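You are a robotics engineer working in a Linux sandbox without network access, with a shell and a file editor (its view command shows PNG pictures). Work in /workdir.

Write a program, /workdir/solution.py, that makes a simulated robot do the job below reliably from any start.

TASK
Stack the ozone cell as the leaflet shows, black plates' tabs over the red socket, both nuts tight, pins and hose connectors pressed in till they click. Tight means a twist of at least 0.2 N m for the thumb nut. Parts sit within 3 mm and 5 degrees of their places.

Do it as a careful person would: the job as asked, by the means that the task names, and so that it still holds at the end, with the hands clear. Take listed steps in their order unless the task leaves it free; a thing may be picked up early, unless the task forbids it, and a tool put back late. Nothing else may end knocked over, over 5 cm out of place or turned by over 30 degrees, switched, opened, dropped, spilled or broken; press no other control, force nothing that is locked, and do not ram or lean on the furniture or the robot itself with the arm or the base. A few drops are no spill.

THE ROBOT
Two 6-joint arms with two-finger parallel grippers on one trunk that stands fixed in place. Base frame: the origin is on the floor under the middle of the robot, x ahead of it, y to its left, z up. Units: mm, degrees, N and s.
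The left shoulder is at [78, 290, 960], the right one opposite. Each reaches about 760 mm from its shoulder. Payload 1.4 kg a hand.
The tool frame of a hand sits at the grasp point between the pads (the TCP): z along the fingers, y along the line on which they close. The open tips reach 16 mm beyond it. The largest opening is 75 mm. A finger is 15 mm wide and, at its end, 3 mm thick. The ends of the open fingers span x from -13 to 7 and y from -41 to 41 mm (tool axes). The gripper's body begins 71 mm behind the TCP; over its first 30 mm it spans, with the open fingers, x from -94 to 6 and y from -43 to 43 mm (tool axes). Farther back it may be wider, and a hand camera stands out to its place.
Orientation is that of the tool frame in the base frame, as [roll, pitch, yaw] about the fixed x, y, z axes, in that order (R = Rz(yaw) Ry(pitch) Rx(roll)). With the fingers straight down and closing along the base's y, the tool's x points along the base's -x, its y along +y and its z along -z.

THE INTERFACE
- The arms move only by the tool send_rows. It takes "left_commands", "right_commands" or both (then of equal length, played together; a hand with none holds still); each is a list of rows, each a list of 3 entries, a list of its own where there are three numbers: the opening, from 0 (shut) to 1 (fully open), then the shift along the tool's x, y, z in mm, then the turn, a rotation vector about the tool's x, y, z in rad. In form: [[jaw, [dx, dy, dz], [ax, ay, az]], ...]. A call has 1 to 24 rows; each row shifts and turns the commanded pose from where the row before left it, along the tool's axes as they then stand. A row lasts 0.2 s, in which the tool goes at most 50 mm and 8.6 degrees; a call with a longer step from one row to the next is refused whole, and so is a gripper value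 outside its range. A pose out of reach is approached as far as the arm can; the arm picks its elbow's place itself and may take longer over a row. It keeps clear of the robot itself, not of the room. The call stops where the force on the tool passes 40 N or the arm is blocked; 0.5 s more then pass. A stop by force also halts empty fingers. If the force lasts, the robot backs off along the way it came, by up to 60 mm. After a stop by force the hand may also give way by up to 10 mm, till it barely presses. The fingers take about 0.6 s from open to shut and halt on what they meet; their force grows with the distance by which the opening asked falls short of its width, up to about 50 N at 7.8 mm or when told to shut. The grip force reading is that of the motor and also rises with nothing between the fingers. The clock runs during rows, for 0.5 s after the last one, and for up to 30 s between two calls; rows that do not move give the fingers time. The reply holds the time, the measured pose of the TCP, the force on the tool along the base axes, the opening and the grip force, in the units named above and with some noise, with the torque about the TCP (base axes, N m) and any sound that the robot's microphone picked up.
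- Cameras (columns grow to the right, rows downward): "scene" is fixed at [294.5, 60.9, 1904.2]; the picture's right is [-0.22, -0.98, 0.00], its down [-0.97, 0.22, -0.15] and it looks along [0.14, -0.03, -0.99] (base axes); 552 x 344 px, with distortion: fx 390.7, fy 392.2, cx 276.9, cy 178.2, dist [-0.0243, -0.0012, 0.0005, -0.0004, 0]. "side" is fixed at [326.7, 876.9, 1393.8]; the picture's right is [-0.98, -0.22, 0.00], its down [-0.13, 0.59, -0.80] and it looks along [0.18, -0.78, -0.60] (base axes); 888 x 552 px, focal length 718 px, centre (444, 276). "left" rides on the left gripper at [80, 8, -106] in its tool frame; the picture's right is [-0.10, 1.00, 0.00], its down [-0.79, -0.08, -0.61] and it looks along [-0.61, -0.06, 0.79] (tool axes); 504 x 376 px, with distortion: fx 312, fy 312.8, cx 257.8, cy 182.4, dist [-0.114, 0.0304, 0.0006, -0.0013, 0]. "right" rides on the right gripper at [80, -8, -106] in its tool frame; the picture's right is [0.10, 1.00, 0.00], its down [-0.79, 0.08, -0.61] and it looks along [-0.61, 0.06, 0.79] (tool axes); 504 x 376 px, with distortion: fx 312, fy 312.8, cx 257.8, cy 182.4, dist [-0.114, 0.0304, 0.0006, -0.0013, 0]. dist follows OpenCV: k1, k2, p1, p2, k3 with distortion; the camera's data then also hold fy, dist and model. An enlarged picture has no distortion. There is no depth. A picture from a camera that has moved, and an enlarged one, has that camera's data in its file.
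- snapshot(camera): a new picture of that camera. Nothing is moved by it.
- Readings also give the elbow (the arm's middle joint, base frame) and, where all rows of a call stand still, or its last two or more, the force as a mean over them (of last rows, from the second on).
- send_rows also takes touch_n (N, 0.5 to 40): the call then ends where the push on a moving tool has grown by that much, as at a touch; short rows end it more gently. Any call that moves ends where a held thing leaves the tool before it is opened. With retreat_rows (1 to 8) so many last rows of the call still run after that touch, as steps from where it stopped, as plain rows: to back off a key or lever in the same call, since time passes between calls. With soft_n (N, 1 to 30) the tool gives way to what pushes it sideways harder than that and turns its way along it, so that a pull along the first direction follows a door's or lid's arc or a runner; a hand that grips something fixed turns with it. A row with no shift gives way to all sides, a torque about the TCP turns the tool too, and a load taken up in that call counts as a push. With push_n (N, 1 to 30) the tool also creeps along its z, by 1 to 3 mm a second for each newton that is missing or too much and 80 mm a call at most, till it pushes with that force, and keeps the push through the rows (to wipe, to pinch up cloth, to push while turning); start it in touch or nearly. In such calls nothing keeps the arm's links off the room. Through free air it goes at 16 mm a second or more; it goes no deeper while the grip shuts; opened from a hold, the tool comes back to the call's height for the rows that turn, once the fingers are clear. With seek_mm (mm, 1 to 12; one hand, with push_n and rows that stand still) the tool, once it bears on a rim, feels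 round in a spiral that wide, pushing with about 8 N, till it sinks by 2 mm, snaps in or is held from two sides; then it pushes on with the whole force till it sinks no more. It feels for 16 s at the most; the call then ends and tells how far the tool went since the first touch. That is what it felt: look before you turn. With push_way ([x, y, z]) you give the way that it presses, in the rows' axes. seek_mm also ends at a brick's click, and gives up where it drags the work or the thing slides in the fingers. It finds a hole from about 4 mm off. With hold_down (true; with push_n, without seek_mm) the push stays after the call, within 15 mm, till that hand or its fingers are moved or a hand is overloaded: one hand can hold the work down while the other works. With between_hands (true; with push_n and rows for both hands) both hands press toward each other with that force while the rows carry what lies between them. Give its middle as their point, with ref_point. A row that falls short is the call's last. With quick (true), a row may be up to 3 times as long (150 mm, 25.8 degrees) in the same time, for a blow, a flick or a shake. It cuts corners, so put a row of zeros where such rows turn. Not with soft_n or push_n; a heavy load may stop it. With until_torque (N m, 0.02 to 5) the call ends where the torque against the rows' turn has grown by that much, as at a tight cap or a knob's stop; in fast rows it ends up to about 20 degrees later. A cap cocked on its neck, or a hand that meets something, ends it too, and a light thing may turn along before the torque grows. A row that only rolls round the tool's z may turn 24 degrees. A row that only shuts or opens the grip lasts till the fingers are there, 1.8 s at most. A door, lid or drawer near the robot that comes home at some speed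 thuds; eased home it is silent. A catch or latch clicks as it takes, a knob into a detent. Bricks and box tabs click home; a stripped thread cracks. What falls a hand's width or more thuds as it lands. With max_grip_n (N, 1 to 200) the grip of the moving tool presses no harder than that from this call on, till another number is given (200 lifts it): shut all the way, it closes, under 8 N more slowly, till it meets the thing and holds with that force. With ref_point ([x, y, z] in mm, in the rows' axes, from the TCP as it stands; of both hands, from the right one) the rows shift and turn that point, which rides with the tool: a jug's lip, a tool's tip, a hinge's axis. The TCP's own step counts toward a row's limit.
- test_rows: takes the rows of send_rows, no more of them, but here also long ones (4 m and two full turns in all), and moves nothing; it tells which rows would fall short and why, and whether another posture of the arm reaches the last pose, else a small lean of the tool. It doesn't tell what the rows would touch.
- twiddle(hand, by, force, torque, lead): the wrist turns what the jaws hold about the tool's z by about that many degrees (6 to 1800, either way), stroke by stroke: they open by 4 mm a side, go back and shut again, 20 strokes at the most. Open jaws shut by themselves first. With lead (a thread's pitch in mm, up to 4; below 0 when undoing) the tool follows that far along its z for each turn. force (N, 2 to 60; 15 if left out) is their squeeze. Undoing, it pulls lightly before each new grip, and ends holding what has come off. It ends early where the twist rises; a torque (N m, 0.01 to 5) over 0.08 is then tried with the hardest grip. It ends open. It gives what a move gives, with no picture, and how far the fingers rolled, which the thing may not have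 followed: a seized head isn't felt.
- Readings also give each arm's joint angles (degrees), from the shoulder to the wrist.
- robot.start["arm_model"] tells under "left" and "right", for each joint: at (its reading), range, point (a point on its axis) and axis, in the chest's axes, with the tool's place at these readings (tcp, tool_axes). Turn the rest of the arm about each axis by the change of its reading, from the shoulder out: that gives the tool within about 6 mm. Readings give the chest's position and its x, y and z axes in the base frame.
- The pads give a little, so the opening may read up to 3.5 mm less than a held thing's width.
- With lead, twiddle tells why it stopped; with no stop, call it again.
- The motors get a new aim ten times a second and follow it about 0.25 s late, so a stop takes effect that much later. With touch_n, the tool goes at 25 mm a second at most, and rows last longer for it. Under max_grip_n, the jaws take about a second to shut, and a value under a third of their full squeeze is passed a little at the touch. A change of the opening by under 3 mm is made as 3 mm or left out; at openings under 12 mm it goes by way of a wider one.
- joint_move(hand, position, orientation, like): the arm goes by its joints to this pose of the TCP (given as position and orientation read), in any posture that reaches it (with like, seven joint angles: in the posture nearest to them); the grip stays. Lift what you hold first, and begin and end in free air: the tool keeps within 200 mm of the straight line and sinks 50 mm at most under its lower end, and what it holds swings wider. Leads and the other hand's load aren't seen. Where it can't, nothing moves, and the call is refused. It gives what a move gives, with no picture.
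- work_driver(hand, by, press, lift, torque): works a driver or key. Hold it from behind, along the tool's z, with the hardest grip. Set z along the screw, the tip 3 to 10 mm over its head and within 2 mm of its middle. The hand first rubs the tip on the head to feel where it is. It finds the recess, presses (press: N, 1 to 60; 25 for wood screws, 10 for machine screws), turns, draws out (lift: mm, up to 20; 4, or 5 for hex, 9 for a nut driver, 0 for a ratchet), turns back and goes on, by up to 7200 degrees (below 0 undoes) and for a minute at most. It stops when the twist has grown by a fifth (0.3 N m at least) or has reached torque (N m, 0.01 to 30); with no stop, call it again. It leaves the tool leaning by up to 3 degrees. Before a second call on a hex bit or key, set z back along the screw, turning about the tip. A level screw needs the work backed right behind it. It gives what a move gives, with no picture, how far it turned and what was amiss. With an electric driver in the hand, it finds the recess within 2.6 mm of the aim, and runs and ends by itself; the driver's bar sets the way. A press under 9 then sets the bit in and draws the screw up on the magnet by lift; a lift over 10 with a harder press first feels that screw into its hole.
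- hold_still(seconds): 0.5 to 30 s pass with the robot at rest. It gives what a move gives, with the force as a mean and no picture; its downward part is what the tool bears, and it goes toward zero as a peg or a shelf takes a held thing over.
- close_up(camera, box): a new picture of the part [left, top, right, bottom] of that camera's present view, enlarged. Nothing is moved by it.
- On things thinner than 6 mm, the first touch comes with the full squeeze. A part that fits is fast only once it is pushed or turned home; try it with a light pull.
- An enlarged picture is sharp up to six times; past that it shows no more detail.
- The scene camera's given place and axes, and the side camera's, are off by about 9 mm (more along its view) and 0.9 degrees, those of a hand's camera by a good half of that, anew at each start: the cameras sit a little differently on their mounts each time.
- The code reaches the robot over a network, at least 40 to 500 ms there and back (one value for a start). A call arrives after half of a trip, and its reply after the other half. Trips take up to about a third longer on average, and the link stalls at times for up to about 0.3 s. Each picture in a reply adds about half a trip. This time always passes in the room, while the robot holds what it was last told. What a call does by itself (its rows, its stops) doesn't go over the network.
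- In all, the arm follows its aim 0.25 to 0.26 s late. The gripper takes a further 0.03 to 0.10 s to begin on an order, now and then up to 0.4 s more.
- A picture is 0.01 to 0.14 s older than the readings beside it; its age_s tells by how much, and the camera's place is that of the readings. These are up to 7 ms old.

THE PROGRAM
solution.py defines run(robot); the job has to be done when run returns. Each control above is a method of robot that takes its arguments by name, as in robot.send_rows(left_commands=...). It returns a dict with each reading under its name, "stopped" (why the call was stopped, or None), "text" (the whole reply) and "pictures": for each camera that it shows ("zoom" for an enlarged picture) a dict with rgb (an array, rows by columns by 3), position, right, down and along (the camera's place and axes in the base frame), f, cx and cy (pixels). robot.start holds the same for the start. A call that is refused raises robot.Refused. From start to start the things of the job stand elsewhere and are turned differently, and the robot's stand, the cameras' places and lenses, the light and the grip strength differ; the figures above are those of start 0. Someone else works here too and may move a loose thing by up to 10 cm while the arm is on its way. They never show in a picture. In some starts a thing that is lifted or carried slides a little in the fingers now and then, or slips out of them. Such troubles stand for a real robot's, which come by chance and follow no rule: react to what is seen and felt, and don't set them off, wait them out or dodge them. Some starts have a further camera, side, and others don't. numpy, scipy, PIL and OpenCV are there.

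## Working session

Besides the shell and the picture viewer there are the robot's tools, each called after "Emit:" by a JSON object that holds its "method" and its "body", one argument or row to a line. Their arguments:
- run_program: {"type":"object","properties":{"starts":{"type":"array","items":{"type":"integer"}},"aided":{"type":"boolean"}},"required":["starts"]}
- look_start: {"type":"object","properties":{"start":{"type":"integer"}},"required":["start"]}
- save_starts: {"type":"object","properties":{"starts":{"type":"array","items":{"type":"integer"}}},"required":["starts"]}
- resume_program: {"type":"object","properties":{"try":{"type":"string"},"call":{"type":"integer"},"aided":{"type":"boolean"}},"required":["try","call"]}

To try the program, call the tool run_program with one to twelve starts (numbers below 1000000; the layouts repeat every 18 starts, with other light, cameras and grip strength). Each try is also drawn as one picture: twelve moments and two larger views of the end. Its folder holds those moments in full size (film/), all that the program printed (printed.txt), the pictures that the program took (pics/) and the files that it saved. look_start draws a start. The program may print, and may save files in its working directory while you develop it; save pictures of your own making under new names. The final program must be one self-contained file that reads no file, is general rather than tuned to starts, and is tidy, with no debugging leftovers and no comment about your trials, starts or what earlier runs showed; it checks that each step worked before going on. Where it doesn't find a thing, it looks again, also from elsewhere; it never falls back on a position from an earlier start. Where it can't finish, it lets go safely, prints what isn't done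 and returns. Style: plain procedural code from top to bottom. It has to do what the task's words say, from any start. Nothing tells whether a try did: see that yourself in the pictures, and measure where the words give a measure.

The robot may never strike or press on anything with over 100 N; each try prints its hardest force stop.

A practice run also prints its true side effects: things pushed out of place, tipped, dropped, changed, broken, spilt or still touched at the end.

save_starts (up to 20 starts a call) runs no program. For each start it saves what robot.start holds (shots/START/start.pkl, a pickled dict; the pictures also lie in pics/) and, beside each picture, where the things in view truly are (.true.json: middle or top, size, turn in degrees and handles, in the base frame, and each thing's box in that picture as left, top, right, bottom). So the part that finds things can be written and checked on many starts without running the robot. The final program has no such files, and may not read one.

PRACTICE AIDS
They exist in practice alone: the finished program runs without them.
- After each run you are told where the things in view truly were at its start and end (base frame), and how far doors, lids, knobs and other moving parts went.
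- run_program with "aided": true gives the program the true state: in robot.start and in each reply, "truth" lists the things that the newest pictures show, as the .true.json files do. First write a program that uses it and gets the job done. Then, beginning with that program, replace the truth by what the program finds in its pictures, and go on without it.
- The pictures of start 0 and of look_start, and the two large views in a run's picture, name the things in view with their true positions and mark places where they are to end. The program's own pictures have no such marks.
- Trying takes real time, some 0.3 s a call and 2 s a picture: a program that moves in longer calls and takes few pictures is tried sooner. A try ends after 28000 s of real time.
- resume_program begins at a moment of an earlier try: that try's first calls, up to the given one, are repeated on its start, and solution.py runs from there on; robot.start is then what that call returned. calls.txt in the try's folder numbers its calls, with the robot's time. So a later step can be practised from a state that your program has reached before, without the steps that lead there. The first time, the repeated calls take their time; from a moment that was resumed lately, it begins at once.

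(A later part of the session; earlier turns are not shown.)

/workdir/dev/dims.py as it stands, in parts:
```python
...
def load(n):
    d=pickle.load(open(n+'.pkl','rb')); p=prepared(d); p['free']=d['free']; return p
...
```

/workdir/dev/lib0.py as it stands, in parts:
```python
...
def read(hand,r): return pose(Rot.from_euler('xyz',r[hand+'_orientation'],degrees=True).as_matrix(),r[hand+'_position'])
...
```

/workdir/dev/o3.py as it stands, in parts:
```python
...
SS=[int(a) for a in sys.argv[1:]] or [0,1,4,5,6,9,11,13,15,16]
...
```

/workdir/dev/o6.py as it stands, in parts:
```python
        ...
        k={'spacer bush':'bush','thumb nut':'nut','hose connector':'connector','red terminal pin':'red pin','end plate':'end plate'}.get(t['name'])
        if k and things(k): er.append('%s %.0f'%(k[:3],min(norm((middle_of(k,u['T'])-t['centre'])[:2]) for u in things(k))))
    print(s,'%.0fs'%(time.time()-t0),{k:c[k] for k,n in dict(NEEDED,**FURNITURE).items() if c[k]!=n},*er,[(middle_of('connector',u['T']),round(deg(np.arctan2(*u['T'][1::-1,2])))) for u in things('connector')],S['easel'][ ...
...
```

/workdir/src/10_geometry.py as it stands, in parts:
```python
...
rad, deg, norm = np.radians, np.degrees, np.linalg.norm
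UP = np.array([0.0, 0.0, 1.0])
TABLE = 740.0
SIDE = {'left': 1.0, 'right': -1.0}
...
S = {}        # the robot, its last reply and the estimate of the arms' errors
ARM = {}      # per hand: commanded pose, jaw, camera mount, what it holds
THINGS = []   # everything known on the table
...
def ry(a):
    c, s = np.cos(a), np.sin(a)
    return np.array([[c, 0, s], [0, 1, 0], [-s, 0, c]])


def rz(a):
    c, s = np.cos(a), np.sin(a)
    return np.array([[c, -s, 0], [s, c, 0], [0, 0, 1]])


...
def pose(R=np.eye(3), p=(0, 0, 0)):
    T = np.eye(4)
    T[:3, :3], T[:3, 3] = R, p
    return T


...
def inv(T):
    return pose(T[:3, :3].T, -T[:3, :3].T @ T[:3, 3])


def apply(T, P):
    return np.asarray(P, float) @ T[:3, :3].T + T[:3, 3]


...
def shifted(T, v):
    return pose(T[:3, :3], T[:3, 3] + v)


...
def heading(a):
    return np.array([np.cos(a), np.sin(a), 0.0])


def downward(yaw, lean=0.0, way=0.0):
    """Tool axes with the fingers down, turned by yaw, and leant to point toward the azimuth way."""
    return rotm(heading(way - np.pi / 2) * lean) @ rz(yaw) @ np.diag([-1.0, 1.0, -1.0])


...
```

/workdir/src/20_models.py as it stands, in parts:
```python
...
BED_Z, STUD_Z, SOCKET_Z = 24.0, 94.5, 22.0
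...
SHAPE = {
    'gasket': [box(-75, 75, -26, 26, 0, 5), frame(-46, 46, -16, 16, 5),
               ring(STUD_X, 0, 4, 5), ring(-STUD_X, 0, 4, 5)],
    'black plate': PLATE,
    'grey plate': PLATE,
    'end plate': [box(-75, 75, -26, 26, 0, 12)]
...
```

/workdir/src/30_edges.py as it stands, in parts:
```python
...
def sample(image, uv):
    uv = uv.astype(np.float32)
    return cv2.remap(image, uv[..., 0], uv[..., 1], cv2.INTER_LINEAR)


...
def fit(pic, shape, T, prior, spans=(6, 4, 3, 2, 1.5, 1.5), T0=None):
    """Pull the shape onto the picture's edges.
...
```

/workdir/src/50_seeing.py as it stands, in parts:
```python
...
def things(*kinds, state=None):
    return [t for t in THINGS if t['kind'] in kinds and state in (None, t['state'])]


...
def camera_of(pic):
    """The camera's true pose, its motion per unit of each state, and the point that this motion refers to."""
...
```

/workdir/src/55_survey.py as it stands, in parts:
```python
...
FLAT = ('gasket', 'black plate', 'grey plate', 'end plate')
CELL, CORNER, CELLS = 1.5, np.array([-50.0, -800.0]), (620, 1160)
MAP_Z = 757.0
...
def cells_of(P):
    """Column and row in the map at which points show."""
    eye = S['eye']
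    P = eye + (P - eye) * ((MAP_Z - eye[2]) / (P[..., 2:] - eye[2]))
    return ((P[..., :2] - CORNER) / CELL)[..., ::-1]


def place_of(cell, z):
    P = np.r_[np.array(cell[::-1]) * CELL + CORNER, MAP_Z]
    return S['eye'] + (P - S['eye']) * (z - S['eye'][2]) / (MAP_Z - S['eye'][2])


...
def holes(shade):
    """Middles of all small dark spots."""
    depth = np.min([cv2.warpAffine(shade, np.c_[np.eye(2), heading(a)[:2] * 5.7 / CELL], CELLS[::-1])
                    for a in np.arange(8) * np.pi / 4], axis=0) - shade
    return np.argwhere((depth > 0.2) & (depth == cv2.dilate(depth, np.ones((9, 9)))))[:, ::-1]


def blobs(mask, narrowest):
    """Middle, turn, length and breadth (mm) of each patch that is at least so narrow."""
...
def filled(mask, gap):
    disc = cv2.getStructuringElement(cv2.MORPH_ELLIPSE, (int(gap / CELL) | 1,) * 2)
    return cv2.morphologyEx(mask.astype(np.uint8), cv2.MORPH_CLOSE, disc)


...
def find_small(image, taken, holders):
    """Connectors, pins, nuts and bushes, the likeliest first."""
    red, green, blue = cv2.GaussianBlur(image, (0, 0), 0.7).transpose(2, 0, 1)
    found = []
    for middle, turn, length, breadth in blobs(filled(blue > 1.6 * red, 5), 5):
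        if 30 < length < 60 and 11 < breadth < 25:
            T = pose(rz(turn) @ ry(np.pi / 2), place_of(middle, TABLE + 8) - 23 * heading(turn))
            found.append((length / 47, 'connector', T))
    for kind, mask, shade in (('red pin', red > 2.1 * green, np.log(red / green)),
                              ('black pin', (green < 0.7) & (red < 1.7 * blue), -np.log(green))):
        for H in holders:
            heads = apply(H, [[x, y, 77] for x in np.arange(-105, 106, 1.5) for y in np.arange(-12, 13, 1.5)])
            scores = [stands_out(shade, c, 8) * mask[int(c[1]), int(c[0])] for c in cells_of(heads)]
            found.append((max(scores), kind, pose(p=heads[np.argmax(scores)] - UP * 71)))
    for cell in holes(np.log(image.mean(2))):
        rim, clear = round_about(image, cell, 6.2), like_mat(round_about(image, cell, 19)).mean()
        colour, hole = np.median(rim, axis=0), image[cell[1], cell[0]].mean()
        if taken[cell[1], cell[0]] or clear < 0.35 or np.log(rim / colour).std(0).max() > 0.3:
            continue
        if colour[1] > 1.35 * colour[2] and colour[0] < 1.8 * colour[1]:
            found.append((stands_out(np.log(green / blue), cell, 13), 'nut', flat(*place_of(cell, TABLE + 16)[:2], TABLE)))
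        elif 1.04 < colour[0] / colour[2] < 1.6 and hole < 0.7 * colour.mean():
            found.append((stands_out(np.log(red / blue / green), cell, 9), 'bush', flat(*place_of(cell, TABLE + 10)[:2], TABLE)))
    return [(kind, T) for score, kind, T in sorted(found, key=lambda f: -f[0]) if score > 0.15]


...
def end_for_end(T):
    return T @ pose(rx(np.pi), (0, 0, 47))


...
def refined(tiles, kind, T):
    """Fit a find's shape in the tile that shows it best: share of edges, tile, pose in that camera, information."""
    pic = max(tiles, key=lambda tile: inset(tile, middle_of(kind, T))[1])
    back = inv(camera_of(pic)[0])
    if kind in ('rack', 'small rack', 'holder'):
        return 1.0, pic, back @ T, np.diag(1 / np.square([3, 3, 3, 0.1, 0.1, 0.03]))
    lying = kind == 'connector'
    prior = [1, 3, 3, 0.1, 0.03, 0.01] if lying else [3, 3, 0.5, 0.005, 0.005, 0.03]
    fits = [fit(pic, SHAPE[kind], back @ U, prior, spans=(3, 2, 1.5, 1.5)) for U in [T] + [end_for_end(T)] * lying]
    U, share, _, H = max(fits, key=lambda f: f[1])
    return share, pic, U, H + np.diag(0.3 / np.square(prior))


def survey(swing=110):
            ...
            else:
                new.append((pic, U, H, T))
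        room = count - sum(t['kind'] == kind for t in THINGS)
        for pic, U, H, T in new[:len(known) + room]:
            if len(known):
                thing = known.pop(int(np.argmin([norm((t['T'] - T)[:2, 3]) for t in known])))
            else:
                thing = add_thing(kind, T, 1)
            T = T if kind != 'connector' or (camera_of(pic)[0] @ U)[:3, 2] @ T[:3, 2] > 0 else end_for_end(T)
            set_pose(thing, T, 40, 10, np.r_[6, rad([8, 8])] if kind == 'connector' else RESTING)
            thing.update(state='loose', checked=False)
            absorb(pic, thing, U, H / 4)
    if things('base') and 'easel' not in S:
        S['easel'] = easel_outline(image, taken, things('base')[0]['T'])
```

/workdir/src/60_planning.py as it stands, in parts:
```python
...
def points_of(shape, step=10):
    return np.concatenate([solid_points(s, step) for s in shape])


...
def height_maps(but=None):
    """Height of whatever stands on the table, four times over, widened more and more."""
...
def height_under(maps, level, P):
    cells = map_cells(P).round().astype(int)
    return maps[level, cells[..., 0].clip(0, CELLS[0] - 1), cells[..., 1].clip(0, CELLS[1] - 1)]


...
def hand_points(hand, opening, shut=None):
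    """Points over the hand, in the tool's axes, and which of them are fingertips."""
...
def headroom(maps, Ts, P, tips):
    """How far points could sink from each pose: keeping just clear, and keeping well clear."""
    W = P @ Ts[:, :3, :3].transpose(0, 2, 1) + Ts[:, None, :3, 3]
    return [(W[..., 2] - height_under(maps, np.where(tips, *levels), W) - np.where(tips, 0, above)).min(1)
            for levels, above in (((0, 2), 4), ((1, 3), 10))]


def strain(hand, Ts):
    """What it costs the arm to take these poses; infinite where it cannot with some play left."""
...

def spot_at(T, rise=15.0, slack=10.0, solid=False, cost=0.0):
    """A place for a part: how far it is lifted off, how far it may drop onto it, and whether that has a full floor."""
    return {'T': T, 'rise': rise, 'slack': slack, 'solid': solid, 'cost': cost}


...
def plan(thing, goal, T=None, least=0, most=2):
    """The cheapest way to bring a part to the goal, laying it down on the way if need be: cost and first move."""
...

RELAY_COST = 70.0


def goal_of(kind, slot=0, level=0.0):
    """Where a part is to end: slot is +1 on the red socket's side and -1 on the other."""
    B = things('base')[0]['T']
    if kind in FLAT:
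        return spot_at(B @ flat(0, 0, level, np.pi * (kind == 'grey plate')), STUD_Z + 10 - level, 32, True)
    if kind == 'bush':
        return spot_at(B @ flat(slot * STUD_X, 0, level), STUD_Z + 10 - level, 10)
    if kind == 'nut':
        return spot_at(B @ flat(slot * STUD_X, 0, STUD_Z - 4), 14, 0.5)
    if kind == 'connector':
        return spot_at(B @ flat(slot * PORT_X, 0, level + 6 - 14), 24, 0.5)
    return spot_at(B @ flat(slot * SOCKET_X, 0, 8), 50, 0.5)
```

View /workdir/tmp/m2.png

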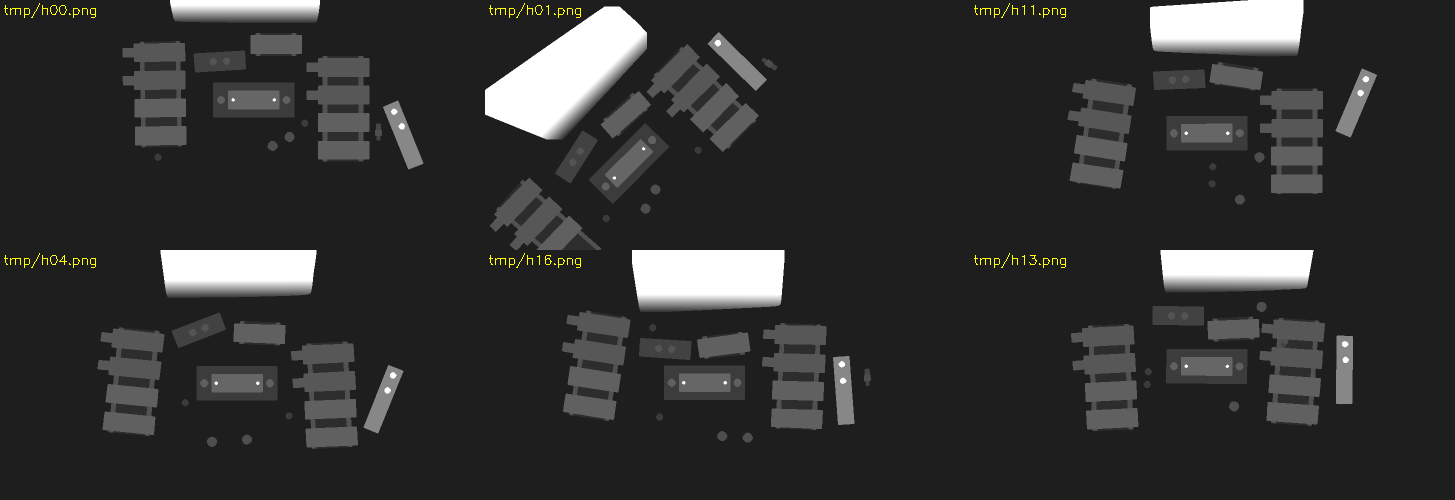

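```bash
cd /workdir && python3 - <<'E'
s=open('src/55_survey.py').read()
s=s.replace("""    for middle, turn, length, breadth in blobs(filled(blue > 1.6 * red, 5), 5):
        if 30 < length < 60 and 11 < breadth < 25:
            T = pose(rz(turn) @ ry(np.pi / 2), place_of(middle, TABLE + 8) - 23 * heading(turn))
            found.append((length / 47, 'connector', T))
""","""    bright_blue = filled(blue > 1.6 * red, 5)
    for middle, turn, length, breadth in blobs(bright_blue, 5):
        if 30 < length < 60 and 11 < breadth < 25:
            ways = [pose(rz(a) @ ry(np.pi / 2), place_of(middle, TABLE + 8) - 23.5 * heading(a)) for a in (turn, turn + np.pi)]
            barb = [[0, y, z] for y in np.arange(-9, 9.1) for z in np.arange(34.0, 45)]
            bulk = [sample(bright_blue * 100, cells_of(apply(T, barb))[None]).mean() for T in ways]
            found.append((length / 47, 'connector', ways[int(np.argmax(bulk))]))
""")
s=s.replace("""    if kind in ('rack', 'small rack', 'holder'):
        return 1.0, pic, back @ T, np.diag(1 / np.square([3, 3, 3, 0.1, 0.1, 0.03]))
    lying = kind == 'connector'
    prior = [1, 3, 3, 0.1, 0.03, 0.01] if lying else [3, 3, 0.5, 0.005, 0.005, 0.03]
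    fits = [fit(pic, SHAPE[kind], back @ U, prior, spans=(3, 2, 1.5, 1.5)) for U in [T] + [end_for_end(T)] * lying]
    U, share, _, H = max(fits, key=lambda f: f[1])
""","""    if kind not in FLAT + ('base', 'bush', 'nut'):
        return 1.0, pic, back @ T, np.diag(1 / np.square([1.5, 1.5, 1.5, 0.04, 0.04, 0.02]))
    prior = [3, 3, 0.5, 0.005, 0.005, 0.03]
    U, share, _, H = fit(pic, SHAPE[kind], back @ T, prior, spans=(3, 2, 1.5, 1.5))
""")
s=s.replace("""            T = T if kind != 'connector' or (camera_of(pic)[0] @ U)[:3, 2] @ T[:3, 2] > 0 else end_for_end(T)
""","")
s=s.replace("return np.argwhere((depth > 0.2) & (depth == cv2.dilate(depth, np.ones((9, 9)))))[:, ::-1]","depth[:20] = depth[-20:] = depth[:, :20] = depth[:, -20:] = 0\n    return np.argwhere((depth > 0.2) & (depth == cv2.dilate(depth, np.ones((9, 9)))))[:, ::-1]")
s=s.replace("CORNER, CELLS = 1.5, np.array([-50.0, -800.0]), (620, 1160)","CORNER, CELLS = 1.5, np.array([-80.0, -800.0]), (680, 1160)")
open('src/55_survey.py','w').write(s)
E
grep -n "^def " src/55_survey.py | tr '\n' ' '; sed -i "s/if k and things(k): er.append/if k=='connector': er.append('yaw%d'%t['yaw'])\n        if k and things(k): er.append/" dev/o6.py; python3 dev/o6.py | sed 's/array//g'
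```

```text
11:def level_grid(z, every=1): 16:def largest_hull(mask, narrowest): 23:def overhead_tiles(): 42:def inset(pic, P): 48:def like_mat(colour): 52:def table_map(tiles): 66:def cells_of(P): 73:def place_of(cell, z): 78:def colour_at(image, T, points): 82:def paint(mask, T, x0, x1, y0, y1, value=1): 87:def strips(image): 115:def kind_of_strip(image, cell, turn): 138:def round_about(image, cell, radius): 142:def stands_out(shade, cell, radius): 147:def holes(shade): 155:def blobs(mask, narrowest): 166:def filled(mask, gap): 171:def find_large(image, taken): 202:def find_small(image, taken, holders): 231:def easel_outline(image, taken, B): 242:def end_for_end(T): 246:def middle_of(kind, T): 250:def refined(tiles, kind, T): 261:def survey(swing=110): 0 5s {} end 1 bus 0 bus 1 nut 0 yaw-147 con 2 red 2 nut 0 [(([ 363., -432.,  748.]), -45), (([ 453., -285.,  748.]), 0)] -234.0
1 5s {'gasket': 4} end 0 bus 1 bus 1 nut 0 yaw124 con 4 red 4 nut 0 [(([659.,  -3., 748.]), -123), (([644., 233., 748.]), 0)] -194.0
4 5s {} end 0 bus 0 bus 1 nut 1 yaw168 con 1 red 4 nut 1 [(([250.,   2., 748.]), 169), (([ 563., -270.,  748.]), -134)] -259.0
5 4s {'gasket': 2, 'black plate': 1, 'grey plate': 1, 'red pin': 0, 'black pin': 0, 'connector': 1, 'rack': 1, 'holder': 0} end 2 bus 1 bus 2 nut 3 yaw55 con 366 nut 2 [(([ 411., -160.,  748.]), -17)] -200
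6 5s {} end 0 bus 0 bus 1 nut 1 yaw-51 con 1 red 2 nut 1 [(([ 701., -332.,  748.]), -46), (([ 403., -476.,  748.]), 89)] -204.0
9 5s {} end 1 bus 1 bus 1 nut 1 yaw147 con 0 red 5 nut 0 [(([ 383., -454.,  748.]), 147), (([ 683., -203.,  748.]), 117)] -214.0
11 5s {} end 2 bus 0 bus 1 nut 1 yaw-58 con 4 red 6 nut 1 [(([ 490., -219.,  748.]), 0), (([ 621., -101.,  748.]), -56)] -233.0
13 5s {} end 1 bus 1 bus 1 nut 1 yaw-107 con 4 red 3 nut 2 [(([580., -94., 748.]), -14), (([ 492., -349.,  748.]), 64)] -224.0
15 5s {} end 1 bus 1 bus 1 nut 0 yaw-72 con 7 red 4 nut 0 [(([ 582., -152.,  748.]), 15), (([369., -15., 748.]), -135)] -226.0
16 5s {} end 0 bus 1 bus 1 nut 2 yaw-87 con 4 red 2 nut 2 [(([ 468., -296.,  748.]), 0), (([273., 113., 748.]), -90)] -215.0
```

```bash
cd /workdir && python3 - <<'E'
s=open('src/60_planning.py').read()
s=s.replace("\n\nRELAY_COST = 70.0\n","")
s=s.replace("def spot_at(","RELAY_COST = 70.0\n\n\ndef spot_at(")
s=s.replace("def goal_of(",'''def plan_drag(thing, way, distance):
    """How fingertips hook behind a flat part to draw it so far along the level direction way: cost and move."""
    T, best = thing['T'], (np.inf, None)
    P = points_of(thing['shape'], 8)
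    around, without = height_maps(), height_maps(thing)
    if any((height_under(without, 1, apply(T, P) + way * d) > T[2, 3] + 1.5).any() for d in np.arange(10, distance + 9, 8)):
        return best
    edge = apply(T, [6 * (thing['kind'] in FLAT[1:3]), 0, 0]) - way * 26
    yaw = np.arctan2(-way[1], -way[0])
    for hand in SIDE:
        styles = [(lean, 0, 0, opening) for lean in range(0, 46, 5) for opening in (66, 40)]
        styles += [(lean, aside, roll, 0) for lean in range(30, 66, 5) for aside in (-30, -15, 0, 15, 30) for roll in (-90, 90)]
        for lean, aside, roll, opening in styles:
            R = downward(yaw + rad(aside + roll), rad(lean), yaw + rad(aside))
            points, tips = hand_points(hand, opening)
            low = points[tips] @ R.T
            floor = low[:, 2].min()
            deep = min(4.0, T[2, 3] - TABLE - 0.9)
            touching = low[low[:, 2] < floor + deep + P[:, 2].max() + 2]
            start = pose(R, edge - way * (8 + (touching @ way).max()) - UP * (floor + deep))
            poses = np.array([shifted(start, way * d) for d in np.linspace(0, distance + 8, 8)])
            cost = strain(hand, poses).max() + lean / 2 + 40 * (opening == 0) + 10 * (opening < 50) + abs(aside)
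            if cost < best[0] and headroom(without, poses, points, tips)[0].min() > -0.5 \\
                    and headroom(around, poses[:1], points, tips)[0].min() > -0.5:
                best = (cost, {'hand': hand, 'hook': inv(T) @ start, 'opening': opening, 'shift': way * distance})
    return best


def best_move(thing, goal):
    """As plan, but a flat part that lies too far out may be drawn nearer first."""
    best = plan(thing, goal, most=1)
    if best[0] > 60 and thing['kind'] in FLAT:
        T = thing['T']
        rack = [r for r in things('rack') if (np.abs((inv(r['T']) @ T)[:2, 3]) < [40, 170]).all() and T[2, 3] > TABLE + 10]
        way = rack[0]['T'][:3, 1] if rack else T[:3, 1]
        way = way * np.sign(way @ (np.array([60, 0, 0]) - T[:3, 3]))
        if rack or T[2, 3] < TABLE + 5:
            for distance in (42, 83, 125, 166, 249):
                if rack and abs(apply(inv(rack[0]['T']), T[:3, 3] + way * distance)[1]) > 135:
                    break
                cost, move = plan_drag(thing, way, distance)
                if cost + 40 < best[0]:
                    total = cost + 40 + distance / 10 + plan(thing, goal, shifted(T, way * distance), most=1)[0]
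                    best = min(best, (total, move), key=lambda m: m[0])
    return best if np.isfinite(best[0]) else plan(thing, goal)


def goal_of(''')
open('src/60_planning.py','w').write(s)
E
cat > dev/o7.py <<'E'
exec(open('/workdir/dev/o6.py').read().split("if __name__=='__main__':\n  for s in SS:\n    t0")[0])
def loadw(s):
    a,b,c=pickle.load(open(f'tmp/w{s}.pkl','rb')); S.clear(); S.update(a); THINGS[:]=b; ARM.update(c)
def desc(thing,m):
    if 'hook' in m:
        T=thing['T']@m['hook']; return '%s-drag%d(l%d,o%d)'%(m['hand'][0],norm(m['shift']),deg(np.arccos(-T[2,2])),m['opening'])
    T=thing['T']@m['grip']['G']; U=m['spot']['T']@m['turned']; f=lambda T:'%d/%d'%(round(deg(np.arcsin(-T[2,0]))),round(deg(np.arcsin(T[2,1]))))
    return '%s[w%d %s>%s d%d]%s'%(m['hand'][0],m['grip']['across'],f(T),f(U),m['drop'],'' if m['final'] else '@%d,%d,%d'%tuple(m['spot']['T'][:3,3]))
def do(kind,goal,nxt=None):
    out=[]
    for n in range(5):
        c=[(best_move(t,goal),t) for t in (things(kind,state='loose') if n==0 else [t])]
        if not c: return kind+' MISSING'
        (cost,m),t=min(c,key=lambda c:c[0][0]+min([120]+[norm((c[1]['T']-u['T'])[:2,3]) for u in things(nxt,state='loose')]))
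        if n==0: out.append('%s(%d,%d)%.0f'%(kind[:3],*t['T'][:2,3],cost))
        if np.isinf(cost): t['T']=goal['T']; t['state']='set'; return ' '.join(out)+' FAIL'
        out.append(desc(t,m))
        t['T']=shifted(t['T'],m['shift']) if 'hook' in m else m['spot']['T']
        if m.get('final'): t['state']='set'; return ' '.join(out)
    return ' '.join(out)+' LOOP'
ORDER=['gasket','black plate','gasket','grey plate']*2+['gasket','end plate']
if __name__=='__main__':
  for s in SS:
    loadw(s); t0=time.time(); level=BED_Z; R=[]
    for k,nxt in zip(ORDER,ORDER[1:]+[None]):
        R.append(do(k,goal_of(k,0,level),nxt)); level+={'gasket':5,'end plate':12}.get(k,2)
    for k,sl in [('bush',1),('bush',-1),('nut',1),('nut',-1),('red pin',1),('black pin',-1),('connector',1),('connector',-1)]:
        R.append(do(k,goal_of(k,sl,level)))
    print('==',s,'%.0fs'%(time.time()-t0),' | '.join(R))
E
python3 dev/o7.py 0 6 9
```

```text
== 0 9s gas(526,369)17 l[w52 -15/0>-15/0 d5] | bla(610,371)77 l-drag82(l30,o66) l[w52 -15/0>-15/0 d5] | gas(482,-179)34 l[w52 45/0>45/0 d6] | gre(565,-180)111 r[w52 -5/0>-5/0 d0]@482,-177,757 l[w52 45/0>45/0 d6] | gas(443,368)12 l[w52 -20/0>-20/0 d4] | bla(648,-180)118 r-drag166(l39,o66) l[w52 45/0>45/0 d6] | gas(400,-180)20 l[w52 40/0>40/0 d6] | gre(693,372)139 l-drag124(l40,o0) l[w52 -20/0>-20/0 d4] | gas(717,21)inf FAIL | end(666,190)76 l[w58 35/0>35/0 d0] | bus(379,376)7 l[w18 -10/0>-10/0 d0] | bus(481,-62)15 l[w18 25/0>25/0 d0] | nut(412,32)8 l[w26 -15/0>-15/0 d0] | nut(439,-18)15 l[w26 30/0>30/0 d0] | red(471,-355)inf FAIL | bla(514,-329)18 r[w15 35/0>35/0 d0] | con(347,-415)inf FAIL | con(429,-284)inf FAIL
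== 6 8s gas(444,351)10 l[w52 20/0>20/0 d5] | bla(526,361)12 l[w52 20/0>20/0 d5] | gas(494,-231)21 r[w52 35/0>35/0 d5] | gre(609,370)75 l-drag83(l29,o66) l[w52 20/0>20/0 d5] | gas(362,343)10 l[w52 20/0>20/0 d5] | bla(656,-262)inf FAIL | gas(412,-215)18 r[w52 35/0>35/0 d5] | gre(575,-247)93 r[w52 0/0>0/0 d0]@494,-230,757 r[w52 35/0>35/0 d5] | gas(631,-28)88 r[w29 30/5>30/5 d8] | end(623,142)96 l[w58 25/0>25/0 d0] | bus(365,168)0 l[w18 0/0>0/0 d0] | bus(442,-108)10 r[w18 20/0>20/0 d0] | nut(379,-49)0 l[w26 0/0>0/0 d0] | nut(372,3)10 r[w26 20/0>20/0 d0] | red(533,-398)46 r[w15 60/0>60/0 d0] | bla(579,-402)10 r[w15 -15/0>-15/0 d0] | con(685,-315)inf FAIL | con(402,-498)inf FAIL
== 9 7s gas(438,319)10 l[w52 20/0>20/0 d5] | bla(521,313)12 l[w52 20/0>20/0 d5] | gas(466,-248)29 r[w52 35/0>35/0 d5] | gre(548,-251)33 r[w52 35/0>35/0 d5] | gas(356,326)10 l[w52 20/0>20/0 d5] | bla(631,-251)101 r-drag42(l35,o66) r[w52 30/-5>30/-5 d10] | gas(382,-248)18 r[w52 35/0>35/0 d5] | gre(604,307)71 l[w52 30/-5>30/-5 d10] | gas(649,-49)70 r[w29 40/0>40/0 d5] | end(613,125)71 l[w58 30/0>30/0 d0] | bus(411,145)0 l[w18 0/0>0/0 d0] | bus(407,-93)10 r[w18 20/0>20/0 d0] | nut(375,49)0 l[w26 0/0>0/0 d0] | nut(335,135)10 r[w26 20/0>20/0 d0] | red(496,-404)44 r[w15 55/0>55/0 d0] | bla(541,-395)6 r[w15 -10/0>-10/0 d0] | con(401,-467)inf FAIL | con(693,-223)inf FAIL
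```

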